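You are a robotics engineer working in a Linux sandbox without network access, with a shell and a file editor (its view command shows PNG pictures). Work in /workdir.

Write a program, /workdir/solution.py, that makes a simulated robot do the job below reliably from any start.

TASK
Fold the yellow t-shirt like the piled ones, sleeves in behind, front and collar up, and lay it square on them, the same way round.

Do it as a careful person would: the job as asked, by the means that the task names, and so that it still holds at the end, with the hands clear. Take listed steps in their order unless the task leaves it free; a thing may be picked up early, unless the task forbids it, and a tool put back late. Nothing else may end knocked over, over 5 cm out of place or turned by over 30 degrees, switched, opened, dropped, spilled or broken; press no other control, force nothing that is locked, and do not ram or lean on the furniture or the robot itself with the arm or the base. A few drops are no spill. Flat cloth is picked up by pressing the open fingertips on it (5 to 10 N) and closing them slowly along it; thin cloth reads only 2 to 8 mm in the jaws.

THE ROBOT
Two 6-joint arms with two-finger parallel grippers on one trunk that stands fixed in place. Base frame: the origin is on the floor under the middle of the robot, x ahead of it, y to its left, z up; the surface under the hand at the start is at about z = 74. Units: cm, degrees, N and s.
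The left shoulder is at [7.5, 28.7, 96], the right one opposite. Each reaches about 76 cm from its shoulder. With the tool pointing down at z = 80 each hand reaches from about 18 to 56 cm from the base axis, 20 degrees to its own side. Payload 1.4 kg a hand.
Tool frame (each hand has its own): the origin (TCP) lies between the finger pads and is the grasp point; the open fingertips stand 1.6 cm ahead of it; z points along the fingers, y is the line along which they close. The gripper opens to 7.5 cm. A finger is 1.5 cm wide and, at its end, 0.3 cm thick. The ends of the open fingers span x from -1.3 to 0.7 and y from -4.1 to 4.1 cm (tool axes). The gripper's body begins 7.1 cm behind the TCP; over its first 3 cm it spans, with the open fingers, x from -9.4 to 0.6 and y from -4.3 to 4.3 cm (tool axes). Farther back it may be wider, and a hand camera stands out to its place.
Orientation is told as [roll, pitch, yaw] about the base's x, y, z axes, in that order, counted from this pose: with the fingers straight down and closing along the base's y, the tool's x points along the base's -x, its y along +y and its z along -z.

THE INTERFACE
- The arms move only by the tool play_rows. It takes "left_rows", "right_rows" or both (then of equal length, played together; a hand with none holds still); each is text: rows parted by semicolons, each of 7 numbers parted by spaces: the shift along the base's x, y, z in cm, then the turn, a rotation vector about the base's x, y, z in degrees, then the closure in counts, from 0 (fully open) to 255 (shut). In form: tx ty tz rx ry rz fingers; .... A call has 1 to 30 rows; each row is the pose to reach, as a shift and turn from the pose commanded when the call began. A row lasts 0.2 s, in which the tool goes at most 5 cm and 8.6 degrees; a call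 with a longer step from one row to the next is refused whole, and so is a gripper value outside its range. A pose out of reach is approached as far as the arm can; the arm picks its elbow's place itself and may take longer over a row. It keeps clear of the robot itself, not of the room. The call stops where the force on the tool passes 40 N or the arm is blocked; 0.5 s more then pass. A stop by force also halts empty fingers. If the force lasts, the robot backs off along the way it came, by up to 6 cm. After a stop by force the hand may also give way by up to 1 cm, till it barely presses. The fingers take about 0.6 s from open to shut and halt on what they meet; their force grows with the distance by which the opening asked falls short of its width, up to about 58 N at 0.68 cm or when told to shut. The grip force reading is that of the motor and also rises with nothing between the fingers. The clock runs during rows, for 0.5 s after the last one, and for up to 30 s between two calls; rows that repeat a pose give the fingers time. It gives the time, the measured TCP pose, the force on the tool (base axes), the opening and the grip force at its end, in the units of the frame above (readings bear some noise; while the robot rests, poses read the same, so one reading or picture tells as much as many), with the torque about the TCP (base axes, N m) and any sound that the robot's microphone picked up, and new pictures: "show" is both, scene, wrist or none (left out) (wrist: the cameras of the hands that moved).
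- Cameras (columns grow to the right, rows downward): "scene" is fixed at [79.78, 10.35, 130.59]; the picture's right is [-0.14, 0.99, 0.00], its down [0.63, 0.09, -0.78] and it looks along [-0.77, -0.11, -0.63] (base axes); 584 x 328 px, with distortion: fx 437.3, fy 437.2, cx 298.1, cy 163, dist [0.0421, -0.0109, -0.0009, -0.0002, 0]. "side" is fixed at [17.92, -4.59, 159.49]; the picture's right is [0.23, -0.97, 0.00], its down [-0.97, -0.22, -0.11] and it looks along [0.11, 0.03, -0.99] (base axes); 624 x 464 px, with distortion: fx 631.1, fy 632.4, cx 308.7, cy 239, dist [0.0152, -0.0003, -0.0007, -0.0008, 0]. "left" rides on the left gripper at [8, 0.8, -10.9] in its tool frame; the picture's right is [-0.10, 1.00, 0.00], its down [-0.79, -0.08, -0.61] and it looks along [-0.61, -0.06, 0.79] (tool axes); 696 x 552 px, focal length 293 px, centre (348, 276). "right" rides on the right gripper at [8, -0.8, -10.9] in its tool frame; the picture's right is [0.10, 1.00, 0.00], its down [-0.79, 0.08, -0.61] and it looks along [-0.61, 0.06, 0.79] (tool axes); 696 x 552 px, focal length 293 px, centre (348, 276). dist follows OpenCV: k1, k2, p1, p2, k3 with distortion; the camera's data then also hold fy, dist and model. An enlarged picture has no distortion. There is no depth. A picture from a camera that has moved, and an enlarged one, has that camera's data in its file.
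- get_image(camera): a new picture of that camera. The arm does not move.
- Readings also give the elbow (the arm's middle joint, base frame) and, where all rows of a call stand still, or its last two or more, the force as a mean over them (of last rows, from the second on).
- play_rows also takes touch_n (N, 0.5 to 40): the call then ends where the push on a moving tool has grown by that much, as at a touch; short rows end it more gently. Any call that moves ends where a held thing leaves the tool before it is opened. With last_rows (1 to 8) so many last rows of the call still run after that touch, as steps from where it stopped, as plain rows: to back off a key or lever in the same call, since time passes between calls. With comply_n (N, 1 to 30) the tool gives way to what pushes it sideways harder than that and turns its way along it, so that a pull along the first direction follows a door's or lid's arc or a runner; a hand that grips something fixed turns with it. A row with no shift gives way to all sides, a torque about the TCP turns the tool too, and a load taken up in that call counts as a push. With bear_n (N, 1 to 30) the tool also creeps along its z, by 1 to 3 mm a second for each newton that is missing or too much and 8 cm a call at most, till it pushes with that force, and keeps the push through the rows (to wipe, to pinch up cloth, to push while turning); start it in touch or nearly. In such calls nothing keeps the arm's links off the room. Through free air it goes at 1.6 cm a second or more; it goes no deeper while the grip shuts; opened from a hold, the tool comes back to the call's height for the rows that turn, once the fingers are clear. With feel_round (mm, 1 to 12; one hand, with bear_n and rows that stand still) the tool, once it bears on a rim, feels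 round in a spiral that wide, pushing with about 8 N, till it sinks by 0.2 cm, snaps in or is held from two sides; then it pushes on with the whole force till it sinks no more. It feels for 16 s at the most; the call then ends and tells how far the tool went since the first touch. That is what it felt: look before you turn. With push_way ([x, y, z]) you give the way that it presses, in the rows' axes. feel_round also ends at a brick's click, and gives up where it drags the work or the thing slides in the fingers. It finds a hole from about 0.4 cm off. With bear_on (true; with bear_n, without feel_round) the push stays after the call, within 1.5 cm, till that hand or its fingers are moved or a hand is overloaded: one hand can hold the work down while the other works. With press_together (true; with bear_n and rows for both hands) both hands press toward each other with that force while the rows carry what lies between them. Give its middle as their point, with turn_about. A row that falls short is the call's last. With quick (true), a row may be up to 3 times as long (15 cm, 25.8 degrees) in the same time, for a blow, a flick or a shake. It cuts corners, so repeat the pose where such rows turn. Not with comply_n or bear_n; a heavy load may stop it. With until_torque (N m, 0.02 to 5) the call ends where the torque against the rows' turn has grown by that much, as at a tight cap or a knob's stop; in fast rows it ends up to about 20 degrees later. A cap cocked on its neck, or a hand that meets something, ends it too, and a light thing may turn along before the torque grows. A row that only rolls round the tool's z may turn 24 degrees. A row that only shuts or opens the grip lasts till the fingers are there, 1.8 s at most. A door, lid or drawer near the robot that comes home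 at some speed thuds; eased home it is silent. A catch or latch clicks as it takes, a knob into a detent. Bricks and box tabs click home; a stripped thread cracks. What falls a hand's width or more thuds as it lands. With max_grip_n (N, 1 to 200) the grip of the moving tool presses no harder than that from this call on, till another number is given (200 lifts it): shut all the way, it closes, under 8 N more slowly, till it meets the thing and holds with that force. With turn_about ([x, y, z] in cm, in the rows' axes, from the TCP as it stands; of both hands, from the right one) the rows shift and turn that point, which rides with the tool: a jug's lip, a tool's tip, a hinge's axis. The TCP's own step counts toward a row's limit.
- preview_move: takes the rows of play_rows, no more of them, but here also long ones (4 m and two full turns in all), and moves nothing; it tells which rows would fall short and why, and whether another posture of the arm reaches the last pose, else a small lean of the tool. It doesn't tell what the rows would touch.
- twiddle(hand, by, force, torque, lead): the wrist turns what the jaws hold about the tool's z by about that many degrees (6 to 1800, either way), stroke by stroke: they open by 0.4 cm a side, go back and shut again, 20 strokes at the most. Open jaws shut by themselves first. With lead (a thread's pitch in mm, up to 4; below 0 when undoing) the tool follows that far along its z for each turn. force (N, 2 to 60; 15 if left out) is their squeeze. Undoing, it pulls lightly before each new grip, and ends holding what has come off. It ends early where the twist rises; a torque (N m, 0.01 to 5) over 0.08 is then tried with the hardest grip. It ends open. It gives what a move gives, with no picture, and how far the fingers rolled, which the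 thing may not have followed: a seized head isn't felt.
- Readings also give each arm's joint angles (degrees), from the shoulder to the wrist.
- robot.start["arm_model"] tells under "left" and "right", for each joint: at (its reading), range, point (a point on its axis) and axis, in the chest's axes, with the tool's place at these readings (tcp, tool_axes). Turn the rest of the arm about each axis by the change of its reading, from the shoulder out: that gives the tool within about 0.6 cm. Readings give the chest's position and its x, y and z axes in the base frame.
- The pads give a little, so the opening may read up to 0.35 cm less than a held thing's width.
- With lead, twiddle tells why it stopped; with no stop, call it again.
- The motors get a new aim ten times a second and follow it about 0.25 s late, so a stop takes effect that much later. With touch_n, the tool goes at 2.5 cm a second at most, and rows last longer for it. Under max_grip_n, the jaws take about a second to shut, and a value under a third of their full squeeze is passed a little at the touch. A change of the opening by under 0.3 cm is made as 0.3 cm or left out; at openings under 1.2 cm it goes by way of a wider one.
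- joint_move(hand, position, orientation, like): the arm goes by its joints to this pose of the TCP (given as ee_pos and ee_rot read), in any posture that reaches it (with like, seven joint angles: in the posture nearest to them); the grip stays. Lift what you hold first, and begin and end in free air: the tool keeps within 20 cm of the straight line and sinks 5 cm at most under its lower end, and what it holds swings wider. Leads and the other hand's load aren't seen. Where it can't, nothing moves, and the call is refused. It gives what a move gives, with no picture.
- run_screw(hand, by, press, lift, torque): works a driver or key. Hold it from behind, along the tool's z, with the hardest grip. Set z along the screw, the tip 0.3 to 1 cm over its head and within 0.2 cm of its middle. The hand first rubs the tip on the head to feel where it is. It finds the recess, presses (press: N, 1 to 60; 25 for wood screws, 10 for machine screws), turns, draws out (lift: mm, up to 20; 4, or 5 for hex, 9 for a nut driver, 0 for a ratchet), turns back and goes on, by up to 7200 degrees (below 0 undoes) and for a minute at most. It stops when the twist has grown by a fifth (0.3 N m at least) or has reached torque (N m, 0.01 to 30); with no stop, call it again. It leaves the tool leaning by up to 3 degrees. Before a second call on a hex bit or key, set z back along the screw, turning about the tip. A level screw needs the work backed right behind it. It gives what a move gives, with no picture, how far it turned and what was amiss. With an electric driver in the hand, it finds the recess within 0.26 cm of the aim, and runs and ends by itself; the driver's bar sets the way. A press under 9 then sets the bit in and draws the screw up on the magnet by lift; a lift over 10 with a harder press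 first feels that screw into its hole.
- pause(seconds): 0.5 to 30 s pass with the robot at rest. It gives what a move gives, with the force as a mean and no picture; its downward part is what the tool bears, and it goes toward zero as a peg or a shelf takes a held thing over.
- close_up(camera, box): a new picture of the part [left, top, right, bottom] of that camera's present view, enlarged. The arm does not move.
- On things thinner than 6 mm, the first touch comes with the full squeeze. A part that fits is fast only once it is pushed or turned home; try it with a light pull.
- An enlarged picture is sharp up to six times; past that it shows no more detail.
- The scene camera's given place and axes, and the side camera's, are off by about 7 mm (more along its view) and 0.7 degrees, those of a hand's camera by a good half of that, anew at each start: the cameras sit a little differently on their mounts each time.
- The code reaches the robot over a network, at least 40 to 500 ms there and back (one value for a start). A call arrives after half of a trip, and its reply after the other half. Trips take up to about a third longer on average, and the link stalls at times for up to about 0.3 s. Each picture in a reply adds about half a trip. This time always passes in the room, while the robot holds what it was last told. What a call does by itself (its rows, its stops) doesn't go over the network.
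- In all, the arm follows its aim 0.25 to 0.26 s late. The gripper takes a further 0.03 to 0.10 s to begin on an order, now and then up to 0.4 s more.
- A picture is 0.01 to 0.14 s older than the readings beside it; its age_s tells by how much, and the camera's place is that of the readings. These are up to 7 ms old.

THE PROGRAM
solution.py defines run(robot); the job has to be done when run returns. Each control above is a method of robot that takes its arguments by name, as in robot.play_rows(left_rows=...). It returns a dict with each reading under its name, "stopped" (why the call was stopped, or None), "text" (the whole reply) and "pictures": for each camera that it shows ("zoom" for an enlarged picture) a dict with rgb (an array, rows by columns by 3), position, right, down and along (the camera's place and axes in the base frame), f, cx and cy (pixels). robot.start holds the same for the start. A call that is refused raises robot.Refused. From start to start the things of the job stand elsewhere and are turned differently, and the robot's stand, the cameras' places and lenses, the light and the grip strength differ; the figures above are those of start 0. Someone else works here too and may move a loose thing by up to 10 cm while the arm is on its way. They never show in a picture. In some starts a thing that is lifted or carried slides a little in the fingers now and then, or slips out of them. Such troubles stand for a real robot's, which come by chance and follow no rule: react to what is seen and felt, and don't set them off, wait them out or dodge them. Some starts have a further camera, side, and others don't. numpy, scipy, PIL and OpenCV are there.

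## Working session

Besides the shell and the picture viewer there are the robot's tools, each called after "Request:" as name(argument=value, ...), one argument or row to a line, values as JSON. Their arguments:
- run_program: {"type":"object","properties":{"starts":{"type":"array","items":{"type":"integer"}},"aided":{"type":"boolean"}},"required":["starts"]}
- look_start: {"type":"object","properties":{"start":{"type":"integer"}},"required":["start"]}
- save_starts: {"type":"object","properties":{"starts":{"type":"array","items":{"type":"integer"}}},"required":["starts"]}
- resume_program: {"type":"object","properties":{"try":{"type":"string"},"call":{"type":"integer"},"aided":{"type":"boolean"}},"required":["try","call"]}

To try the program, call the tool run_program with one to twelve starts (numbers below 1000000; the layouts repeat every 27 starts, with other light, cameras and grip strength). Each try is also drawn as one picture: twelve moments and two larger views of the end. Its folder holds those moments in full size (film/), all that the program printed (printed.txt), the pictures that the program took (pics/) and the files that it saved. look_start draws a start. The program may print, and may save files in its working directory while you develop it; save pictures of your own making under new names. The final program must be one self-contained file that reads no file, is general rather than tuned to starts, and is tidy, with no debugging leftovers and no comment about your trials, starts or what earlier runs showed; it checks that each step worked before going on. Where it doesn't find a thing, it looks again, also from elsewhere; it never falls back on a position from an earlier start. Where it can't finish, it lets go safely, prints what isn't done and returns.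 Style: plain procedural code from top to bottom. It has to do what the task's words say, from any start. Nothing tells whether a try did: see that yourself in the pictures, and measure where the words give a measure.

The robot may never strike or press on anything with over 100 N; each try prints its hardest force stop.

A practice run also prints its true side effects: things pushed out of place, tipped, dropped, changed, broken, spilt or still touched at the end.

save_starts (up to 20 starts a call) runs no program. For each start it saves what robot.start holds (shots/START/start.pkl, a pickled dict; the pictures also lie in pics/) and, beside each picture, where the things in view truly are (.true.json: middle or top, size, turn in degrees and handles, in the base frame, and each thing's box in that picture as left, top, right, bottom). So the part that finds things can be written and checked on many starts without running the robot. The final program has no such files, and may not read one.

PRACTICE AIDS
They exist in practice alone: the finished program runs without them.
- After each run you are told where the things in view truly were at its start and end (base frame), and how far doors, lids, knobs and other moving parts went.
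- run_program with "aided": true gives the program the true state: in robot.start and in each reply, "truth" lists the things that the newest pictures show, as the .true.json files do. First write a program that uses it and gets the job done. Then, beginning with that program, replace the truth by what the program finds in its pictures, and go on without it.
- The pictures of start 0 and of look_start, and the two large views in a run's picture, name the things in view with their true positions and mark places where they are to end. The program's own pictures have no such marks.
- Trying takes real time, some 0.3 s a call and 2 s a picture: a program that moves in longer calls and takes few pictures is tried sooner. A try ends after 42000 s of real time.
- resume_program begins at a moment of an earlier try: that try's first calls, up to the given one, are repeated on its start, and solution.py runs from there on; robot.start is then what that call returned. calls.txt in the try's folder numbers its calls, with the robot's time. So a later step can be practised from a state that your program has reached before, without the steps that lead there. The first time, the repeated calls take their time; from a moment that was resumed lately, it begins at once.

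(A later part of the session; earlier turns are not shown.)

```bash
cd /workdir && wc final.py && sed -n 1,420p final.py
```

```text
  896  5201 40435 final.py
"""Folds the yellow t-shirt and lays it on the pile.

Each side is pinched along its fold line, lifted and laid down under the body. The strip is then lifted by its
middle, so that it hangs in half, and is laid on the pile collar first. Lengths are in cm and angles in degrees.
A frame is (x, y, heading); places in it are (along, across). A pose is (fingertip place, tool axes, opening).
"""
import cv2
import numpy as np
from scipy import ndimage
from scipy.optimize import least_squares
from scipy.spatial.transform import Rotation

HANDS = ("left", "right")
SIDE = {"left": 1, "right": -1}
X, Y, Z = np.eye(3)

# The robot.
DOWN = np.diag([-1.0, 1.0, -1.0])
TIP = np.array([0.0, 0.0, 1.6])
OPEN = 7.5
SHOULDER = {hand: np.array([6.0, 30.0 * SIDE[hand], 96.0]) for hand in HANDS}
PLATFORM = np.array([[-20, -42, 60], [16.3, 42, 85]])
HAND_BALLS = np.array([[-6.5, 2.5, -10], [-6.5, -2.5, -10], [-2, 2.5, -10], [-2, -2.5, -10], [4, 0, -11],
                       [8.3, 0, -11.5], [0, 0, -4]])
BALL_RADII = np.array([4, 4, 5, 4.5, 4.5, 4.5, 5.5, 4.5, 3.5, 3.5, 3.5, 3.5, 1.5, 2.7, 2.5])
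# Usual size of an arm's errors: six joints, shifts in tool and base axes, the camera's turn and shift.
ERROR_SPREAD = np.array([0.5, 1, 1, 2, 2, 3] + [0.5] * 3 + [0.6] * 3 + [0.4] * 3 + [0.35] * 3)
FIRM = 1e3

# The things: heights, and clockwise outlines about the middle of the flat shirt's hem and of a piled shirt.
TABLE = 74.0
CLOTH = TABLE + 0.25
PILE_RIM = TABLE + 3.3
PILE_TOP = TABLE + 4.0
HALF_SHIRT = np.array([(0, 15.1), (23.3, 15.1), (22, 18.9), (30, 23.8), (30.8, 23.1), (35.3, 14.5), (38.9, 6.8),
                       (40.1, 5.1), (39.1, 3)])
SHIRT = np.vstack([HALF_SHIRT, (38.7, 0), HALF_SHIRT[::-1] * [1, -1]])
PILE = np.array([(-9.8, 0), (-9.2, 6.3), (-7.8, 7.7), (-2.1, 7.6), (5.9, 8.2), (7.3, 6.7), (7.9, 5), (8.9, 4.1),
                 (8.2, -0.4), (8.9, -4.8), (7.9, -5.9), (7.3, -7.5), (6.4, -8.6), (-8.2, -8.4), (-9.1, -7.5)])
UNFOLDED = 30.0
LOOKOUTS = ((30, 0), (44, 0), (34, -20), (34, 20))

# The folds: by side, the fold line's distance from the middle and how high it is lifted.
FOLD_LINE = {-1: 7.8, 1: 8.5}
FOLD_HEIGHT = {-1: 15.9, 1: 14.3}
SIDE_GRIPS = (2.8, 34.0)
SIDE_GAP = 4.0
HALF_LINE = 18.9
HALF_GRIP = 4.5
HALF_GAP = 7.2
HANG = 17.6
TUCK = 27.0
LAID_GRIP = -7.2

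state = {}


class Trouble(Exception):
    pass


def must(done, trouble):
    if not done:
        raise Trouble(trouble)


# ---------------------------------------------------------------- geometry

def rotation(vector):
    return Rotation.from_rotvec(vector, degrees=True).as_matrix()


def turn_between(axes, other):
    return Rotation.from_matrix(other @ axes.T).as_rotvec(degrees=True)


def angle_between(axes, other):
    return np.linalg.norm(turn_between(axes, other))


def unit(vector):
    return vector / np.sqrt(vector @ vector)


def cross(a, b):
    return np.array([a[1] * b[2] - a[2] * b[1], a[2] * b[0] - a[0] * b[2], a[0] * b[1] - a[1] * b[0]])


def tool_axes(yaw=0.0, roll=0.0, pitch=0.0):
    """Axes of a tool whose pinched ridge heads along yaw, rolled about the ridge and pitched along it."""
    return Rotation.from_euler("ZXY", [yaw, roll, pitch], degrees=True).as_matrix() @ DOWN


def to_local(frame, points):
    return (points[..., :2] - frame[:2]) @ rotation(frame[2] * Z)[:2, :2]


def to_base(frame, along, across, z=TABLE):
    return np.array([frame[0], frame[1], z]) + rotation(frame[2] * Z) @ [along, across, 0]


def outside_by(points, polygon):
    """Signed distance of points from a polygon."""
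    sides = np.roll(polygon, -1, 0) - polygon
    rel = points[:, None] - polygon
    share = np.clip((rel * sides).sum(2) / (sides ** 2).sum(1), 0, 1)
    distance = np.linalg.norm(rel - share[..., None] * sides, axis=2).min(1)
    spans = (rel[..., 1] > 0) != (rel[..., 1] > sides[:, 1])
    right = (sides[:, 0] * rel[..., 1] - sides[:, 1] * rel[..., 0]) * sides[:, 1] > 0
    return np.where((spans & right).sum(1) % 2, -distance, distance)


# ---------------------------------------------------------------- arm model

def linkage(hand, position, axes):
    """Joint points, joint axes and the room to the joints' stops (about degrees) at a TCP pose."""
    base = SHOULDER[hand]
    wrist = position - 16.7 * axes[:, 2] - 4.32 * axes[:, 0]
    out = unit((wrist - base) * [1, 1, 0])
    normal = cross(Z, out)
    link = unit(axes[:, 2] - normal * (axes[:, 2] @ normal))
    swing = cross(normal, link)
    shoulder, knuckle = base + 2 * out, wrist - 7.37 * link
    span = np.linalg.norm(knuckle - shoulder)
    rise = np.arctan2((knuckle - shoulder) @ Z, (knuckle - shoulder) @ out)
    rise += np.arccos(np.clip((span ** 2 + 26.4 ** 2 - 25.22 ** 2) / (2 * span * 26.4), -1, 1))
    elbow = shoulder + 26.4 * (np.cos(rise) * out + np.sin(rise) * Z)
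    fore = knuckle - elbow
    bend = np.degrees(np.arctan2(cross(fore, link) @ normal, fore @ link)) - 13.76
    lean = np.degrees(np.arcsin(axes[:, 2] @ normal))
    roll = np.degrees(np.arctan2(axes[:, 0] @ cross(axes[:, 2], swing), axes[:, 0] @ swing))
    room = np.array([88 - abs(bend), 88 - abs(lean), 118 - abs(roll), 6 * (51.6 - span)])
    return (np.array([base, shoulder, elbow, knuckle, wrist, wrist]),
            np.array([Z, normal, normal, normal, swing, axes[:, 2]]), room)


def error_terms(hand, position, axes):
    """How the errors of an arm shift and turn its tool at a read pose."""
    points, joint_axes, _ = linkage(hand, position, axes)
    return np.c_[np.radians(cross(joint_axes.T, (position - points).T)), axes, np.eye(3)], joint_axes.T


def pose_error(terms, errors):
    return terms[0] @ errors[:12], rotation(terms[1] @ errors[:6])


def read_pose(reply, hand):
    turned = Rotation.from_euler("xyz", reply[hand + "_ee_rot"], degrees=True)
    return np.array(reply[hand + "_ee_pos"], float), turned.as_matrix() @ DOWN


def tip_pose(hand, position, axes):
    """True fingertip place and tool axes for a read TCP pose."""
    shift, twist = pose_error(error_terms(hand, position, axes), state["errors"][hand])
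    return position + shift + twist @ axes @ TIP, twist @ axes


def tcp_pose(hand, tip, axes):
    """TCP pose to command so that the fingertips truly come to a place."""
    position, read = tip - axes @ TIP, axes
    for _ in range(2):
        shift, twist = pose_error(error_terms(hand, position, read), state["errors"][hand])
        position, read = tip - axes @ TIP - shift, twist.T @ axes
    return position, read


def joint_room(hand, tip, axes):
    return linkage(hand, *tcp_pose(hand, tip, axes))[2]


def balls(hand, tip, axes):
    """Centres of the balls that enclose an arm with its hand and camera."""
    position = tip - axes @ TIP
    _, shoulder, elbow, knuckle, wrist, _ = linkage(hand, position, axes)[0]
    return np.vstack([shoulder + np.outer([1 / 3, 2 / 3, 1], elbow - shoulder),
                      elbow + np.outer([0.25, 0.5, 0.75, 1], knuckle - elbow), wrist, position + HAND_BALLS @ axes.T])


def arm_clearance(left, right):
    return (np.linalg.norm(left[:, None] - right, axis=2) - BALL_RADII[:, None] - BALL_RADII).min(1)


def room_clearance(centres):
    """Clearance of an arm's outer balls from the table and from the robot's own platform."""
    beside = np.maximum(np.maximum(PLATFORM[0] - centres, centres - PLATFORM[1]), 0)
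    inside = np.maximum(np.minimum(centres - PLATFORM[0], PLATFORM[1] - centres).min(1), 0)
    return (np.minimum(np.linalg.norm(beside, axis=1) - inside, centres[:, 2] - TABLE) - BALL_RADII)[3:]


def postures(wishes, firmness, slack=0.0):
    """Tip places and tool angles near the wished ones that the arms reach, clear of each other and the room.

    wishes: hand -> (tip, [yaw, roll, pitch]); firmness: hand -> cost of a degree off each angle;
    slack: how far all tips may readily shift together. Also gives the remaining strain.
    """
    def unpack(guess):
        shift = np.r_[slack * guess[:2], 0]
        return {hand: (tip + shift, angles + offsets / np.array(firmness[hand]))
                for (hand, (tip, angles)), offsets in zip(wishes.items(), guess[2:].reshape(-1, 3))}

    def strains(guess):
        parts, centres = [], []
        for hand, (tip, angles) in unpack(guess).items():
            axes = tool_axes(*angles)
            centres.append(balls(hand, tip, axes))
            parts += [6 - joint_room(hand, tip, axes), 4 * (1.2 - room_clearance(centres[-1]))]
        if len(centres) == 2:
            parts.append(1.5 * (5.5 - arm_clearance(*centres)))
        return np.r_[guess, np.logaddexp(0, np.concatenate(parts) - 1)]

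    fit = least_squares(strains, np.zeros(2 + 3 * len(wishes)), max_nfev=40, ftol=1e-3)
    return unpack(fit.x), np.sqrt(2 * fit.cost)


def posed(plan, gap):
    return {hand: (tip, tool_axes(*angles), gap) for hand, (tip, angles) in plan.items()}


def shifted(pose, shift, gap=None):
    return pose[0] + shift, pose[1], pose[2] if gap is None else gap


# ---------------------------------------------------------------- motion

def aimed_pose(hand):
    """The pose that a hand was last sent to."""
    return (*tip_pose(hand, *state["aim"][hand]), state["gap"][hand])


def reached_tip(hand):
    return tip_pose(hand, *read_pose(state["reply"], hand))[0]


def thickness(hand):
    return state["reply"][hand + "_finger_gap"]


def send(paths, **options):
    """Plays one row for each pose of the hands' paths; tells whether all rows ran."""
    rows, ends = {}, {}
    for hand, poses in paths.items():
        origin, origin_axes = state["aim"][hand]
        lines = []
        for tip, axes, gap in poses:
            position, read = ends[hand] = tcp_pose(hand, tip, axes)
            step = np.r_[position - origin, turn_between(origin_axes, read)]
            lines.append(" ".join(f"{value:.3f}" for value in step) + f" {round(255 * (1 - gap / OPEN))}")
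        rows[hand + "_rows"] = ";".join(lines)
    state["reply"] = reply = state["robot"].play_rows(**rows, **options)
    state["gap"].update({hand: poses[-1][2] for hand, poses in paths.items()})
    state["stopped"] = bool(reply["stopped"])
    whole = not state["stopped"] and "out of reach" not in reply["text"]
    if not whole:
        state["reply"] = state["robot"].pause(seconds=0.5)
        ends = {hand: read_pose(state["reply"], hand) for hand in paths}
    state["aim"].update(ends)
    return whole


def within_reach(hand, tip, axes):
    """The tool axes, turned as little as it takes for the arm to reach a place."""
    def lacks(twist):
        return np.r_[0.05 * twist, np.maximum(3.5 - joint_room(hand, tip, rotation(twist) @ axes), 0)]

    if not lacks(np.zeros(3)).any():
        return axes
    return rotation(least_squares(lacks, np.zeros(3), x_scale=5, max_nfev=15, ftol=1e-3).x) @ axes


def between(a, b, share):
    return a[0] + share * (b[0] - a[0]), rotation(share * turn_between(a[1], b[1])) @ a[1], a[2] + share * (b[2] - a[2])


def spans(routes, length, angle):
    """For each leg of the routes, how many steps of a length or angle the busier hand needs."""
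    return np.max([[max(np.linalg.norm(b[0] - a[0]) / length, angle_between(a[1], b[1]) / angle, 0.003)
                    for a, b in zip(poses, poses[1:])] for poses in routes.values()], 0)


def detailed(routes):
    """Routes from where the hands are, in short steps that the arms can reach."""
    routes = {hand: [aimed_pose(hand)] + poses for hand, poses in routes.items()}
    counts = spans(routes, 5, 15).astype(int) + 1
    for hand, poses in routes.items():
        steps = [between(a, b, share) for a, b, count in zip(poses, poses[1:], counts)
                 for share in np.arange(1, count + 1) / count]
        routes[hand] = poses[:1] + [(tip, within_reach(hand, tip, axes), gap) for tip, axes, gap in steps]
    return routes


def eased(routes, speed):
    """Paths, a pose for each row, that take the hands along their routes in step, gently at both ends."""
    routes = detailed(routes)
    marks = np.r_[0, np.cumsum(spans(routes, speed, 7.5))]
    count = int(np.ceil(marks[-1] + 1.8))
    pace = np.minimum(np.minimum(np.arange(count) + 1, count - np.arange(count)) / 2.7, 1)
    places = np.interp(np.cumsum(pace) / pace.sum() * marks[-1], marks, np.arange(len(marks)))
    legs = np.minimum(places.astype(int), len(marks) - 2)
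    return {hand: [between(poses[leg], poses[leg + 1], place - leg) for leg, place in zip(legs, places)]
            for hand, poses in routes.items()}


def move(routes, speed=4.2, attempts=3):
    """Moves the hands through their poses at a speed in cm a row; tells whether they got to the end."""
    paths = eased(routes, speed)
    count = len(next(iter(paths.values())))
    most = 30 if min(state["gap"].values()) > 0 else 8
    for rows in np.array_split(np.arange(count), -(-count // most)):
        if send({hand: poses[rows[0]:rows[-1] + 1] for hand, poses in paths.items()}):
            continue
        off = np.sum([[np.linalg.norm(tip - reached_tip(hand)) + angle_between(axes, aimed_pose(hand)[1]) / 8
                       for tip, axes, _ in poses] for hand, poses in paths.items()], 0)
        if off[-1] < 2:
            return True
        rest = min(rows[off[rows].argmin()] + 3, count - 1)
        return (attempts > 1 and not state["stopped"]
                and move({hand: poses[rest:] for hand, poses in paths.items()}, speed, attempts - 1))
    return True


def least_clearance(routes):
    routes = detailed(routes)
    count = max(map(len, routes.values()))
    left, right = ([balls(hand, *pose[:2]) for pose in routes.get(hand, [aimed_pose(hand)] * count)] for hand in HANDS)
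    return min(arm_clearance(*pair).min() for pair in zip(left, right))


def travel(goals):
    """Takes empty hands to their poses, by way of their own sides where they would come close."""
    options = []
    for outward in (0, 10, 20):
        routes = {hand: [shifted(pose, outward * SIDE[hand] * Y * np.clip((22 - SIDE[hand] * pose[0][1]) / 20, 0, 1))
                         for pose in (aimed_pose(hand), goal)] + [goal] for hand, goal in goals.items()}
        options.append((least_clearance(routes) - 0.03 * outward, routes))
        if options[-1][0] > 4:
            break
    return move(max(options, key=lambda option: option[0])[1])


def side_by_side(x, y, spread, z, yaw=0.0):
    """Mirrored poses of the two open hands."""
    return {hand: (np.array([x, y + SIDE[hand] * spread, z]), tool_axes(SIDE[hand] * yaw), OPEN) for hand in HANDS}


# ---------------------------------------------------------------- pictures

def camera(view, errors):
    """True place and axes (right, down, along) of the camera of a view."""
    picture = view["picture"]
    shift, twist = pose_error(view["terms"], errors)
    arm = picture["position"] - view["position"] + view["axes"] @ errors[15:18]
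    return (view["position"] + shift + twist @ arm,
            twist @ rotation(view["axes"] @ errors[12:15]) @ np.c_[picture["right"], picture["down"], picture["along"]])


def on_plane(view, pixels, z, errors=None):
    picture = view["picture"]
    place, axes = camera(view, state["errors"][view["hand"]] if errors is None else errors)
    rays = np.c_[(pixels - [picture["cx"], picture["cy"]]) / picture["f"], np.ones(len(pixels))] @ axes.T
    return place + rays * ((z - place[2]) / np.minimum(rays[:, 2], -0.05))[:, None]


def colours(rgb):
    """Log red/green and green/blue ratios against the grey of the picture, and brightness."""
    smooth = cv2.GaussianBlur(rgb.astype(np.float32), (0, 0), 0.8) + 4
    logs = np.log(smooth)
    red, yellow, light = logs[..., 0] - logs[..., 1], logs[..., 1] - logs[..., 2], smooth.max(2)
    grey = (abs(red - 0.08) < 0.25) & (abs(yellow - 0.08) < 0.28) & (light > 70)
    if grey.sum() < 500:
        return red - 0.08, yellow - 0.1, light
    return red - np.median(red[grey]), yellow - np.median(yellow[grey]), light


def blobs(view, mask, keep):
    """The parts of a mask that lie on the table and pass a test."""
    labels, count = ndimage.label(cv2.morphologyEx(mask.astype(np.uint8), cv2.MORPH_OPEN, np.ones((3, 3), np.uint8)))
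    found = np.zeros(mask.shape, bool)
    for number in np.flatnonzero(np.bincount(labels.ravel(), minlength=count + 1)[1:] > 60) + 1:
        blob = labels == number
        x, y, _ = on_plane(view, np.argwhere(blob).mean(0)[None, ::-1], TABLE + 1)[0]
        if 8 < x < 80 and abs(y) < 75 and keep(blob):
            found |= blob
    return found


def rim(mask, light, least):
    """Outline pixels of a mask, without those at the picture's border or at something darker."""
    mask = ndimage.binary_fill_holes(mask)
    contours, _ = cv2.findContours(mask.astype(np.uint8), cv2.RETR_EXTERNAL, cv2.CHAIN_APPROX_NONE)
    if not contours:
        return np.zeros((0, 2))
    pixels = np.vstack([contour[:, 0] for contour in contours])
    slope = np.stack(np.gradient(cv2.GaussianBlur(mask.astype(np.float32), (0, 0), 2))[::-1], -1)
    outward = -slope[pixels[:, 1], pixels[:, 0]]
    outward /= np.linalg.norm(outward, axis=1)[:, None] + 1e-9
    inner, outer = (ndimage.map_coordinates(light, (pixels + reach * outward).T[::-1], order=1, mode="nearest")
                    for reach in (-4, 5))
    good = ((pixels > 4) & (pixels < np.array(mask.shape[::-1]) - 5)).all(1) & (outer > least * inner)
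    return (pixels + 0.5 * outward)[good]


def make_view(reply, hand, picture):
    """A hand camera's picture with the inner and the outline pixels of the yellow shirt and of the pile's top."""
    position, axes = read_pose(reply, hand)
    red, yellow, light = colours(picture["rgb"])
    view = {"hand": hand, "picture": picture, "position": position, "axes": axes, "light": light,
            "terms": error_terms(hand, position, axes)}

    def is_yellow(blob):
        strength = np.median(yellow[blob])
        return strength > 0.55 and np.median(red[blob]) < 0.4 * strength

    shirt = blobs(view, (yellow > 0.38) & (red < 0.62 * yellow) & (red > -0.05), is_yellow)
    pile = blobs(view, (red < -0.22) & (yellow < 0.0) & (light > 40), lambda blob: blob.sum() > 400)
    covered = ndimage.maximum_filter(shirt, 11)
    view["shirt"] = np.argwhere(shirt[::3, ::3])[:, ::-1] * 3.0, rim(shirt, light, 0.72)
    view["pile"] = np.argwhere(pile[::3, ::3])[:, ::-1] * 3.0, rim(pile, light * ~(covered & ~pile), 0.45)
    return view
```

```bash
cd /workdir && sed -n 420,900p final.py
```

```text
def look(hands=HANDS):
    return [make_view(state["reply"], hand, state["robot"].get_image(camera=hand)["pictures"][hand]) for hand in hands]


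def shows(views, thing):
    return sum(len(view[thing][1]) for view in views) > 150


def points_of(views, thing, z):
    """Inner and outline points of a thing that lies at a height."""
    return [np.vstack([on_plane(view, view[thing][part], z) for view in views]) for part in (0, 1)]


def thinned(items, count):
    return items[np.linspace(0, len(items) - 1, min(count, len(items))).astype(int)]


def fit_outline(polygon, inner, edge, headings):
    """Frame that lays a polygon over the inner and outline points of a thing, and how far most of these miss it."""
    inner, edge = thinned(inner, 150), thinned(edge, 200)

    def misses(frame):
        return np.r_[outside_by(to_local(frame, edge), polygon),
                     np.maximum(outside_by(to_local(frame, inner), polygon), 0)]

    moments = cv2.moments(polygon.astype(np.float32))
    middle = moments["m10"] / moments["m00"] * X
    fits = [least_squares(misses, np.r_[(np.median(inner, 0) - rotation(heading * Z) @ middle)[:2], heading],
                          loss="soft_l1", f_scale=0.3, max_nfev=20, x_scale=[1, 1, 3]) for heading in headings]
    best = min(fits, key=lambda fit: fit.cost)
    return np.r_[best.x[:2], (best.x[2] + 180) % 360 - 180], np.percentile(abs(best.fun[:len(edge)]), 85)


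# ---------------------------------------------------------------- calibration

def tip_pixels(view, errors):
    """Where the two open fingertips should show in a view."""
    picture = view["picture"]
    shift, twist = pose_error(view["terms"], errors)
    tips = view["position"] + shift + np.array([[0.65, -3.95, 1.6], [0.65, 3.95, 1.6]]) @ (twist @ view["axes"]).T
    place, axes = camera(view, errors)
    local = (tips - place) @ axes
    return local[:, :2] / local[:, 2:] * picture["f"] + [picture["cx"], picture["cy"]]


def seen_tip_pixels(views):
    """Where the two open fingertips show in the views of one hand."""
    light = np.max([view["light"] for view in views], 0)
    pixels = []
    for column, row in tip_pixels(views[0], np.zeros(18)).round().astype(int):
        patch = light[row - 30:row + 50, column - 35:column + 35]
        labels, _ = ndimage.label(patch < (np.percentile(patch, 8) + np.percentile(patch, 70)) / 2)
        rows, columns = np.nonzero(labels == np.bincount(labels[-1], labels[-1] > 0).argmax())
        pixels.append([columns[rows <= rows.min() + 2].mean() + column - 35, rows.min() + row - 30.5])
    return np.array(pixels)


def calibrate(views, frame):
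    """Fits both arms' errors and the flat shirt's place and size to its outline; gives its frame if all views agree."""
    samples = []
    for view in views:
        inner, edge = (pixels[outside_by(to_local(frame, on_plane(view, pixels, CLOTH)), SHIRT) < 12]
                       for pixels in view["shirt"])
        if len(edge) > 200:
            samples.append((view, thinned(edge, 60), thinned(inner, 25)))
    own = {hand: [view for view, _, _ in samples if view["hand"] == hand] for hand in HANDS}
    if min(map(len, own.values())) < 2:
        return None
    tips = {hand: seen_tip_pixels(own[hand]) for hand in HANDS}

    def unpack(guess):
        return SHIRT * (1 + 0.02 * guess[3:5]), dict(zip(HANDS, guess[5:].reshape(2, 18) * ERROR_SPREAD))

    def outline_misses(guess):
        outline, errors = unpack(guess)
        for view, edge, inner in samples:
            points = on_plane(view, np.vstack([edge, inner]), CLOTH, errors[view["hand"]])
            miss = outside_by(to_local(guess[:3], points), outline)
            yield miss[:len(edge)], np.maximum(miss[len(edge):], 0)

    def misses(guess, loose):
        errors = unpack(guess)[1]
        seen = np.concatenate([np.concatenate(pair) for pair in outline_misses(guess)]) / loose
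        off = np.ravel([tip_pixels(own[hand][0], errors[hand]) - tips[hand] for hand in HANDS])
        shifts = np.ravel([view["terms"][0] @ errors[view["hand"]][:12] for view, _, _ in samples])
        return np.r_[seen / (1 + 4 * seen ** 2) ** 0.25, off / (1 + off ** 2 / 4) ** 0.25, shifts / 0.9, guess[3:]]

    guess = np.r_[frame, np.zeros(38)]
    for loose in (4.0, 1.2, 0.35):
        guess = least_squares(misses, guess, args=(loose,), max_nfev=25, ftol=1e-4).x
    if max(np.median(abs(edge)) for edge, _ in outline_misses(guess)) > 0.35:
        return None
    state["outline"], state["errors"] = unpack(guess)
    return guess[:3]


# ---------------------------------------------------------------- finding things

def shirt_views(frame):
    """Views of the shirt from both of its sides."""
    x, y, _ = to_base(frame, 20, 0)
    travel(side_by_side(min(x, 44), y, 16, 94, -76))
    return look()


def survey():
    """Finds the flat shirt and calibrates the arms on it; gives its frame and the views taken."""
    for lookout in (None,) + LOOKOUTS:
        if lookout:
            travel(side_by_side(*lookout, 12, 99.5))
        views = look()
        if not shows(views, "shirt"):
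            continue
        frame, _ = fit_outline(SHIRT, *points_of(views, "shirt", CLOTH), (-40, 0, 40))
        x, y, _ = to_base(frame, 20, 0)
        for poses in (side_by_side(28, y, 12, 99.5), side_by_side(x - 4, y, 14, 88.5, -40)):
            travel(poses)
            views += look()
        views += shirt_views(frame)
        frame = calibrate(views, fit_outline(SHIRT, *points_of(views, "shirt", CLOTH), range(0, 360, 45))[0])
        if frame is not None:
            return frame, views
    raise Trouble("the yellow t-shirt wasn't found lying flat, so it is not folded")


def folded_outline(edges):
    """The shirt's outline with what lies beyond its two long edges (side -> distance) folded under."""
    outline = state["outline"]
    points = np.vstack([np.linspace(a, b, 20, endpoint=False) for a, b in zip(outline, np.roll(outline, -1, 0))])
    points = points[(points[:, 1] <= edges[1]) & (points[:, 1] >= -edges[-1])]
    return cv2.approxPolyDP(points.astype(np.float32), 0.15, True)[:, 0].astype(float)


def fit_shirt(views, frame, edges):
    """The shirt's frame, its long edges near the expected ones, and how far it differs from such a shape."""
    inner, edge = points_of(views, "shirt", CLOTH + 0.3)
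    seen = dict(edges)
    for _ in range(2):
        frame, miss = fit_outline(folded_outline(seen), inner, edge, [frame[2]])
        along, across = to_local(frame, edge).T
        for side, line in edges.items():
            beside = side * across[(along > 4) & (along < 33) & (side * across > 0)]
            if line < UNFOLDED and len(beside):
                seen[side] = np.clip(np.median(beside), line - 2.5, line + 2.5)
    return frame, seen, miss


def locate(frame, *shapes):
    """Looks at the shirt and fits each of the expected pairs of long edges to it."""
    views = shirt_views(frame)
    for lookout in LOOKOUTS:
        if shows(views, "shirt"):
            return [fit_shirt(views, frame, edges) for edges in shapes]
        travel(side_by_side(*lookout, 12, 99.5))
        views = look()
    raise Trouble("the yellow t-shirt was lost from view and is not on the pile")


def still_there(frame, edges, hand):
    """Whether the part of the shirt under a hand lies where it was last seen."""
    view, = look([hand])
    outlines = [on_plane(view, view["shirt"][1], CLOTH + height) for height in (0, 0.6, 1.2)]
    near = np.linalg.norm(outlines[0] - view["picture"]["position"], axis=1) < 32
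    if near.sum() < 50:
        return False
    misses = [abs(outside_by(to_local(frame, points[near]), folded_outline(edges))) for points in outlines]
    return np.percentile(np.min(misses, 0), 90) < 1.8


def pile_views(pile):
    """Two views from the right hand over the pile, with the pile clear of the fingers."""
    views = []
    for yaw in (-65, 15):
        angles = np.array([yaw, 0, 0])
        for _ in range(2):
            tip = to_base(pile, 0, 0, PILE_TOP) + tool_axes(*angles) @ [1.5, 0, -22]
            tip, angles = postures({"right": (tip, angles)}, {"right": [0.05, 0.1, 0.1]})[0]["right"]
        travel({"right": (tip, tool_axes(*angles), OPEN)})
        views += look(["right"])
    return views


def fit_pile(views, headings=range(0, 360, 45)):
    return fit_outline(PILE, *points_of(views, "pile", PILE_RIM), headings)


def find_pile(views):
    """The pile's frame, heading toward the collars, from close views; the given ones tell where to look."""
    for lookout in LOOKOUTS:
        for _ in range(2):
            if shows(views, "pile"):
                views = pile_views(fit_pile(views)[0])
            if shows(views, "pile"):
                pile, miss = fit_pile(views)
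                if miss < 0.9:
                    return pile
        travel(side_by_side(*lookout, 12, 99.5))
        views = look()
    raise Trouble("the pile wasn't found, so the t-shirt is not on it")


# ---------------------------------------------------------------- handling cloth

def press(hand, gaps, force, **options):
    """Takes the fingers through some openings while they bear on the cloth."""
    tip, axes, _ = aimed_pose(hand)
    along = unit(axes[:, 0] * [1, 1, 0]) * state["sway"] * (len(set(gaps)) > 1)
    if not send({hand: [(tip + (-1) ** row * along, axes, gap) for row, gap in enumerate(gaps)]},
                bear_n=force, push_way=[0, 0, -1], **options):
        return False
    position, read = state["aim"][hand]
    state["aim"][hand] = np.r_[position[:2], read_pose(state["reply"], hand)[0][2] - 0.5], read
    return True


def pinch(hand, pose, wanted):
    """Presses the open fingertips on the cloth and shuts them along it, again if they hold too little."""
    tip, axes, gap = pose
    for force, enough in ((7.5, wanted), (8.7, 0.6 * wanted), (10, 0.6 * wanted)):
        must(move({hand: [(tip + 0.4 * Z, axes, gap)]}, 2.5), "a hand didn't get down to the t-shirt")
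        for _ in range(3):
            height = reached_tip(hand)[2]
            press(hand, [gap] * 4, force)
            if state["reply"][hand + "_force"][2] > 7 or height - reached_tip(hand)[2] < 0.15:
                break
        if not press(hand, np.r_[np.linspace(gap, 0, 6)[1:], 0, 0] if state["sway"] else [0], force, max_grip_n=40):
            press(hand, [0], force)
        if thickness(hand) >= enough:
            return
        move({hand: [shifted(aimed_pose(hand), 0.1 * Z, gap)]}, 0.1)
        move({hand: [(tip + 2 * Z, axes, gap)]})
    raise Trouble("the t-shirt couldn't be pinched, so it is not folded and not on the pile")


def plan_grips(tips, angles, order, lean):
    """Postures for two pinches in order: the first hand's alone, then both, with the first one leant aside."""
    first, second = order
    wishes = {hand: (tips[hand], angles[hand] + [0, lean * (hand == first), 0]) for hand in HANDS}
    pair, strain = postures(wishes, {first: [0.15, 0.03, 0.04], second: [0.15, FIRM, 0.04]})
    alone, more = postures({first: (tips[first], pair[first][1] * [1, 0, 1])}, {first: [0.15, FIRM, 0.1]})
    return {"order": order, "pinch": {**pair, **alone}, "aside": pair[first][1], "strain": np.hypot(strain, more)}


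def hover(grips, gap):
    first, second = grips["order"]
    poses = posed(grips["pinch"], gap)
    must(travel({first: shifted(poses[first], 7 * Z), second: shifted(poses[second], [2, 20 * SIDE[second], 13])}),
         "the hands didn't get over the t-shirt")


def approach(frame, edges, plan, gap):
    """Brings the hands over the grips that a plan gives, anew if the shirt isn't where it was."""
    grips = plan(frame, edges)
    hover(grips, gap)
    if not still_there(frame, edges, grips["order"][0]):
        (frame, edges, _), = locate(frame, edges)
        grips = plan(frame, edges)
        hover(grips, gap)
    return frame, edges, grips


def grasp(grips, gap, wanted):
    first, second = grips["order"]
    poses = posed(grips["pinch"], gap)
    pinch(first, poses[first], wanted)
    aside = poses[first][0] + 0.8 * Z, tool_axes(*grips["aside"]), 0
    must(move({first: [aside, aside],
               second: [shifted(poses[second], shift) for shift in ([1, 10 * SIDE[second], 8], [0, SIDE[second], 4])]}),
         "the second hand didn't get over the t-shirt")
    pinch(second, poses[second], wanted)


def follow(route, speed):
    """Moves the hands that hold the shirt through pairs of poses; tells whether they arrived and still hold it."""
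    hands = list(route[0])
    return move({hand: [poses[hand] for poses in route] for hand in hands}, speed) and min(map(thickness, hands)) > 0.08


def release(hands=HANDS):
    """Opens the fingers and draws them up off the cloth."""
    poses = {hand: aimed_pose(hand) for hand in hands}
    move({hand: [shifted(pose, 0.3 * Z, 2.5), shifted(pose, 1.5 * (Z - pose[1][:, 2]), 3.5)]
          for hand, pose in poses.items()}, 0.8)
    move({hand: [shifted(pose, [1, 4 * SIDE[hand], 11], 4)] for hand, pose in poses.items()})


def lay_back(grips):
    """Puts the shirt down where it was taken up."""
    move({hand: [shifted(pose, 1.5 * Z)] for hand, pose in posed(grips["pinch"], 0).items()}, 2)
    release()


# ---------------------------------------------------------------- the side folds

def side_grips(frame, side):
    """Grips at both ends of a side's fold line; the hand of that side pinches first."""
    angles = {hand: np.array([frame[2], 0, 0]) for hand in HANDS}
    options = [{hand: to_base(frame, along, side * FOLD_LINE[side], CLOTH) for hand, along in zip(hands, SIDE_GRIPS)}
               for hands in (HANDS, HANDS[::-1])]
    return min((plan_grips(tips, angles, HANDS[::side], -15 * side) for tips in options),
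               key=lambda grips: grips["strain"])


def side_route(grips, outward, side, drag):
    """The way that lifts a side until its sleeve hangs, and lays the body down over it."""
    height = FOLD_HEIGHT[side]
    inner, end = -0.9 * height, drag - SIDE_GAP / 2
    route = []
    for out, up, roll in ((-1.5, 4, 12), (inner, height, 8), ((inner + end - 5) / 2, height / 2 + 2.1, 15),
                          (end - 5, 4.2, 25), (end, 0.7, 25)):
        wishes = {hand: (tip + out * outward + up * Z, angles - [0, side * roll, 0])
                  for hand, (tip, angles) in grips["pinch"].items()}
        route.append(posed(postures(wishes, {hand: [0.15, 0.04, 0.1] for hand in HANDS})[0], 0))
    return route


def fold_side(frame, edges, side):
    """Folds one side with its sleeve under the body; gives the shirt's new frame and long edges."""
    for _ in range(3):
        frame, edges, grips = approach(frame, edges, lambda place, _: side_grips(place, side), SIDE_GAP)
        outward = rotation(frame[2] * Z) @ (side * Y)
        drag = np.clip(4 - side * to_base(frame, 20, 0)[1], 6, 13)
        route = side_route(grips, outward, side, drag)
        grasp(grips, SIDE_GAP, 0.2)
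        if follow(route[:2], 3) and follow(route[2:], 2):
            release()
            frame = frame + np.r_[drag * outward[:2], 0]
        else:
            lay_back(grips)
        folded, unfolded = locate(frame, {**edges, side: FOLD_LINE[side]}, edges)
        if folded[2] < 2.2:
            return folded[:2]
        frame = min(folded, unfolded, key=lambda fit: fit[2])[0]
    raise Trouble("a sleeve wouldn't fold in, so the t-shirt is not folded and not on the pile")


# ---------------------------------------------------------------- the half fold, onto the pile

def half_grips(frame, edges):
    """Grips side by side across the middle of the strip."""
    middle = (edges[1] - edges[-1]) / 2
    tips = {hand: to_base(frame, HALF_LINE, middle + SIDE[hand] * HALF_GRIP, CLOTH + 0.6) for hand in HANDS}
    angles = {"left": np.array([frame[2] - 90, 0, -35]), "right": np.array([frame[2] - 90, 0, 20])}
    return plan_grips(tips, angles, HANDS, 0)


def bearing(tips):
    """Heading and slope of the line from the left to the right fingertips."""
    x, y, z = unit(tips["right"] - tips["left"])
    return np.degrees([np.arctan2(y, x), np.arcsin(z)])


def holding(grips, tips, roll=0.0, tuck=TUCK, hands=HANDS):
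    """Poses of the hands that hold the fold at these places, turned inward to keep its edges from spreading."""
    yaw, slope = bearing(tips) - bearing({hand: tip for hand, (tip, _) in grips["pinch"].items()})
    wishes = {hand: (tips[hand], grips["pinch"][hand][1] + [yaw, roll, -SIDE[hand] * tuck - slope]) for hand in hands}
    return posed(postures(wishes, {hand: [0.08, 0.1, 0.06] for hand in hands}, slack=0.8)[0], 0)


def laying_tips(pile, slant, rest):
    """Places of the grips while some length still hangs under the left one, from a bend slanted toward the left."""
    along, across, _ = rotation(slant * Z) @ X
    rests = {"left": rest, "right": rest + 2 * HALF_GRIP * across * (rest > 0)}
    return {hand: to_base(pile, LAID_GRIP + rests[hand] * along, SIDE[hand] * HALF_GRIP + rests[hand] * across,
                          PILE_TOP + 2.2 + 0.9 * rests[hand]) for hand in HANDS}


def full_hang(slant):
    """The length under the left grip when the shirt hangs just clear of the pile."""
    return (rotation(slant * Z) @ X) @ [HANG, 4, 0] + 1


def left_reach(pile, slant, rest):
    return np.linalg.norm((laying_tips(pile, slant, rest)["left"] - SHOULDER["left"])[:2])


def laying_route(grips, pile):
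    """The way down onto the pile for both hands, and its remainder for the right one where the left can't reach."""
    def awkwardness(slant):
        reaches = np.array([left_reach(pile, slant, rest) for rest in (full_hang(slant), 9, 5)])
        return (slant / 25) ** 2 + (np.maximum(reaches - min(72 + 0.2 * slant, 75.5), 0) ** 2).sum()

    slant = min(range(0, 50, 5), key=awkwardness)
    together, alone = [], []
    for rest, roll in ((full_hang(slant), 0), (12.5, 4), (9, 8), (5, 14), (2.5, 20), (0, 20)):
        tips = laying_tips(pile, slant, rest)
        if rest > 10 or (not alone and left_reach(pile, slant, rest) < np.interp(rest, [0, 5], [73.5, 77])):
            together.append(holding(grips, tips, roll))
        else:
            alone.append(holding(grips, tips, roll, hands=["right"]))
    return together, alone


def lift_middle(frame, edges):
    """Takes up the strip by its middle so that it hangs in half; gives the grips."""
    for _ in range(3):
        frame, edges, grips = approach(frame, edges, half_grips, HALF_GAP)
        route = [holding(grips, {hand: np.r_[tip[:2], z] for hand, (tip, _) in grips["pinch"].items()}, tuck=tuck)
                 for z, tuck in ((CLOTH + 5, 0.3 * TUCK), (PILE_TOP + HANG + 1.5, TUCK))]
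        grasp(grips, HALF_GAP, 0.42)
        if follow(route, 2.5):
            return grips
        lay_back(grips)
        (frame, edges, miss), = locate(frame, edges)
        must(miss < 2.5, "the t-shirt slipped from the fingers and is not on the pile")
    raise Trouble("the t-shirt kept slipping from the fingers and is not on the pile")


def carry(grips, goal):
    """Takes the hanging shirt from where it is to a pair of poses."""
    start = {hand: aimed_pose(hand)[0] for hand in HANDS}
    route = [holding(grips, {hand: start[hand] + share * (goal[hand][0] - start[hand]) for hand in HANDS})
             for share in (0.33, 0.67)]
    must(follow(route + [goal], 2.5), "the t-shirt didn't get to the pile")


def stack(grips, pile):
    """Carries the hanging shirt over the pile, checks the pile's place and lays the shirt on it; gives that place."""
    together, alone = laying_route(grips, pile)
    carry(grips, together[0])
    views = look(["right"])
    if shows(views, "pile"):
        seen, miss = fit_pile(views, [pile[2]])
        if miss < 0.9 and np.linalg.norm((seen - pile) / [1, 1, 4]) > 2:
            pile = seen
            together, alone = laying_route(grips, pile)
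            carry(grips, together[0])
    must(follow(together[1:], 2), "the t-shirt wasn't laid down on the pile")
    if alone:
        release(["left"])
        follow(alone, 2)
    release(["right"] if alone else HANDS)
    return pile


def inspect(pile):
    """Measures the folded shirt against the pile and says so if it doesn't lie square on it."""
    travel({"left": (np.array([34, 8, 97.0]), tool_axes(-60), OPEN)})
    views = pile_views(pile)
    must(shows(views, "shirt"), "the t-shirt is not on the pile")
    outline = to_local(pile, points_of(views, "shirt", PILE_TOP + 1)[1])
    low, high = np.percentile(outline, [1, 99], axis=0)
    off = abs(np.r_[low - PILE.min(0), high - PILE.max(0)]).max()
    print(f"The folded t-shirt measures {high[0] - low[0]:.1f} by {high[1] - low[1]:.1f} cm; "
          f"its edges are up to {off:.1f} cm off the pile's.")
    must(off <= 2.5, "the t-shirt doesn't lie square on the pile")


def let_go():
    """Lowers whatever is still held, opens the hands and lifts them clear."""
    poses = {hand: aimed_pose(hand) for hand in HANDS}
    drop = max(min(pose[0][2] for pose in poses.values()) - PILE_TOP - 3, 0)
    if min(state["gap"].values()) == 0:
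        move({hand: [shifted(pose, -drop * Z)] for hand, pose in poses.items()}, 2)
    low = [hand for hand in HANDS if state["gap"][hand] == 0 or aimed_pose(hand)[0][2] < PILE_TOP + 6]
    if low:
        release(low)


def run(robot):
    state.update(robot=robot, reply=robot.start, errors={hand: np.zeros(18) for hand in HANDS},
                 aim={hand: read_pose(robot.start, hand) for hand in HANDS}, gap={hand: OPEN for hand in HANDS})
    try:
        frame, views = survey()
        edges = {-1: UNFOLDED, 1: UNFOLDED}
        for side in (-1, 1):
            frame, edges = fold_side(frame, edges, side)
        pile = find_pile([view for view in views if view["hand"] == "right"])
        grips = lift_middle(frame, edges)
        inspect(stack(grips, pile))
    except (Trouble, robot.Refused) as trouble:
        print(f"Not done: {trouble}.")
        try:
            let_go()
        except robot.Refused:
            print("The hands couldn't be lifted clear.")
```

```bash
cd /workdir && cat fk.sh && cat fake.py && nproc && cat ortho.py && cat flaps.py
```

```text
#!/bin/bash
# dry run on two cores
sed 's#/tmp/fk#/tmp/fk2#' fake.py > fake2.py
A=(); B=(); i=0; for n in "$@"; do if ((i++%2)); then B+=($n); else A+=($n); fi; done
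python3 fake.py ${A[@]} > /tmp/a.txt 2>&1 & python3 fake2.py ${B[@]} > /tmp/b.txt 2>&1; wait
cp /tmp/fk2/trace?*.txt /tmp/fk/ 2>/dev/null; rm -f /tmp/fk2/trace?*.txt; cat /tmp/a.txt /tmp/b.txt | cut -c1-220
"""Kinematic stand-in: checks that the program's code runs and its rows are legal."""
import pickle,sys,os,numpy as np,json
from scipy.spatial.transform import Rotation as Ro
import core,vis
from core import *
import final
class Fake:
    class Refused(Exception): pass
    def __init__(s,n):
        s.start=pickle.load(open(f'/workdir/shots/{n}/start.pkl','rb')); s.r=dict(s.start); s.n=n
        th={}
        for c in ('left','right','scene','side'):
            try:
                for t in json.load(open(f'/workdir/shots/{n}/pics/000_{c}.true.json'))['things']: th[t['name']]=t
            except FileNotFoundError: pass
        s.start['truth']=s.r['truth']=list(th.values()); s.p={h:read_pose(s.start,h) for h in HANDS}; s.worst=99; s.shape=final.SHIRT; s.bad={}
        from tmpl import frame
        o,u,v=frame([t for t in th.values() if 'yellow' in t['name']][0]); s.frame=np.r_[o,np.degrees(np.arctan2(u[1],u[0]))]
        B=[t for t in th.values() if 'blue' in t['name']][0]; s.pile=np.r_[B['centre'][:2],B['yaw']+90]
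        s.mount={h:(s.p[h][1].T@(s.start['pictures'][h]['position']-s.p[h][0]),s.p[h][1].T@vis.axes(s.start['pictures'][h])) for h in HANDS}
    def play_rows(s,**k):
        tr={h:[(s.p[h][0]+s.p[h][1]@TIP,s.p[h][1])] for h in HANDS}
        for h in HANDS:
            if h+'_rows' not in k: continue
            R=np.array([[float(x) for x in r.split()] for r in k[h+'_rows'].split(';')]); assert len(R)<=30
            p0,A0=s.p[h]; p,A=p0,A0
            for r in R:
                q,B=p0+r[:3],Ro.from_rotvec(r[3:6],degrees=True).as_matrix()@A0
                assert np.linalg.norm(q-p)<=5 and angle_between(A,B)<=8.6 and 0<=r[6]<=255,(h,np.linalg.norm(q-p),angle_between(A,B))
                p,A=q,B; tr[h].append((p+A@TIP,A)); m=linkage(h,p,A)[2].min()
                if m<1: import dev; t=dev.D['tag']+':j'+h[0]+str(linkage(h,p,A)[2].argmin()); s.bad[t]=round(min(s.bad.get(t,9),m))
                s.worst=min(s.worst,m)
            s.p[h]=p,A; s.r[h+'_ee_pos']=list(p); s.r[h+'_ee_rot']=list(Ro.from_matrix(A@DOWN).as_euler('xyz',degrees=True))
            s.r[h+"_finger_gap"]=max(.5,7.5*(1-R[-1,6]/255))
        for i in range(len(R)):
            B=[balls(h,*tr[h][min(i,len(tr[h])-1)]) for h in HANDS]; c=arm_clearance(*B).min(); d=min(room_clearance(b).min() for b in B)
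            import dev; t=dev.D['tag']
            if c<3.5: s.bad[t+':arm']=round(min(s.bad.get(t+':arm',9),c),1)
            if d<.3: s.bad[t+':room']=round(min(s.bad.get(t+':room',9),d),1)
        s.r['time']+=.2*len(R)+.5
        return {**s.r,'stopped':None,'pictures':{},'text':''}
    def pause(s,seconds): return {**s.r,'stopped':None,'pictures':{}}
    def get_image(s,camera):
        c=dict(s.start['pictures'][camera])
        if camera in HANDS:
            p,A=s.p[camera]; c['position']=p+A@s.mount[camera][0]; c['right'],c['down'],c['along']=(A@s.mount[camera][1]).T
            im=np.full((552,696,3),190,np.uint8)
            for f,poly,z,col in ((s.frame,s.shape,CLOTH,(180,140,30)),(s.pile,final.PILE,77.3,(70,120,150))):
                uv,d=vis.proj(c,np.array([to_base(f,a,b,z) for a,b in poly]))
                if d.min()>1: cv2.fillPoly(im,[uv.round().astype(np.int32)],col)
            c['rgb']=im
        return {'pictures':{camera:c}}
if __name__=='__main__':
    os.makedirs('/tmp/fk',exist_ok=True); os.chdir('/tmp/fk')
    import solution,dev
    solution.claim=lambda _:n
    def cal(v,f): final.state['outline']=final.SHIRT; return R.frame
    final.calibrate=cal; real=final.locate
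    def loc(frame,*shapes):
        R.frame=frame; R.shape=final.folded_outline(shapes[0]); real(frame,*shapes); return [(frame,e,0.) for e in shapes]
    final.locate=loc; final.still_there=lambda *a:True
    for n in map(int,sys.argv[1:]):
        R=Fake(n)
        open('trace.txt','w'); solution.run(R); print(n,'room',round(R.worst),'time',round(R.r['time']),{k:float(v) for k,v in R.bad.items()}); os.rename('trace.txt',f'trace{n}.txt')
2
import sys,pickle,cv2,numpy as np,sheet,glob
from core import *
from dev import load
def runlog(n,s):
    d=f'{int(n):03d}_start{s}'; state.update(pickle.load(open(f'runs/{d}/state.pkl','rb'))); return load(d)
def views(L,tag,cams=HANDS):
    return [make_view(r,h) for t,r in L if t==tag for h in cams if h in r.get('pictures',{})]
def ortho(v,frame,z,u0,u1,w,k=10):
    U,V=np.meshgrid(np.arange(u1,u0,-1/k),np.arange(w,-w,-1/k),indexing='ij')
    P=np.r_[frame[:2],z]+np.stack([U,V,0*U],-1)@turn(Z,frame[2]).T
    uv=in_picture(v,P.reshape(-1,3)).reshape(U.shape+(2,)).astype(np.float32)
    im=cv2.remap(v['picture']['rgb'][:,:,::-1].copy(),uv[...,0],uv[...,1],1)
    return (255*(im/255.)**.8).astype(np.uint8)
def tr(L,name,tag=None):
    for t,r in L[::-1]:
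        if tag and t!=tag: continue
        for x in r.get('truth') or []:
            if name in x['name']: return x
if __name__=='__main__':
    n,runs=sys.argv[1].split(':'); ims=[]; cols=int(sys.argv[3])
    for s in runs.split(','):
        L=runlog(n,s)
        for tag in sys.argv[2].split(','):
            vs=views(L,tag)
            if not vs: continue
            if tag in('after1','after2'):
                inner,edge=shirt_points(vs); c=inner[:,:2].mean(0); w,e=np.linalg.eigh(np.cov(inner[:,:2].T)); a=np.degrees(np.arctan(e[1,1]/e[0,1])) if tag=='after2' else 0
                for v in vs[-2:]: ims.append((ortho(v,np.r_[c,a],74.6,-25,25,14 if tag=='after2' else 22),f'{s} {tag}'))
            else:
                B=tr(L,'blue'); f=np.r_[B['centre'][:2],B['yaw']+90]
                for v in vs[-2:]:
                    im=ortho(v,f,79,-15,15,15,12); cv2.rectangle(im,(180-108,180-119),(180+108,180+119),(0,255,0),1); ims.append((im,f'{s} {tag}'))
    sheet.sheet(ims,cols,1900//cols if len(sys.argv)<5 else int(sys.argv[4]))
import sys,re
from ortho import *
np.set_printoptions(precision=1,suppress=True,linewidth=200)
n,runs=sys.argv[1].split(':')
for s in runs.split(','):
    L=runlog(n,s); T=open(f'runs/{int(n):03d}_start{s}/trace.txt').read(); print(s,re.findall(r'variant (.*)',T)[0],'worst',re.findall(r'worst (....)',T)[0])
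    loc=re.findall(r'located \[(.*?)\] \[(.*?)\] (\S+)',T)
    for tag,l in zip(('after1','after2'),loc):
        t=tr(L,'yellow',tag); f=np.array(l[0].split(),float); e=np.array([float(x) for x in re.findall(r'-?\d+\.?\d*',l[1].replace('float64',''))])
        c=to_local(f,np.array(t['own_corners']+[t['neck']]))
        print('  ',tag,'edges',e,'hem',c[0],c[1],'slv',c[2],c[3],'neck',c[4],'top',t['top_z'])
    t=tr(L,'yellow','after3')
    if t:
        B=tr(L,'blue'); f=np.r_[B['centre'][:2],B['yaw']+90]; c=to_local(f,np.array(t['own_corners']+[t['neck']]))
        print('   end hem',c[0],c[1],'slv',c[2],c[3],'neck',c[4],'top',t['top_z'],'box',to_local(f,np.array(t['corners'])).ravel())
```

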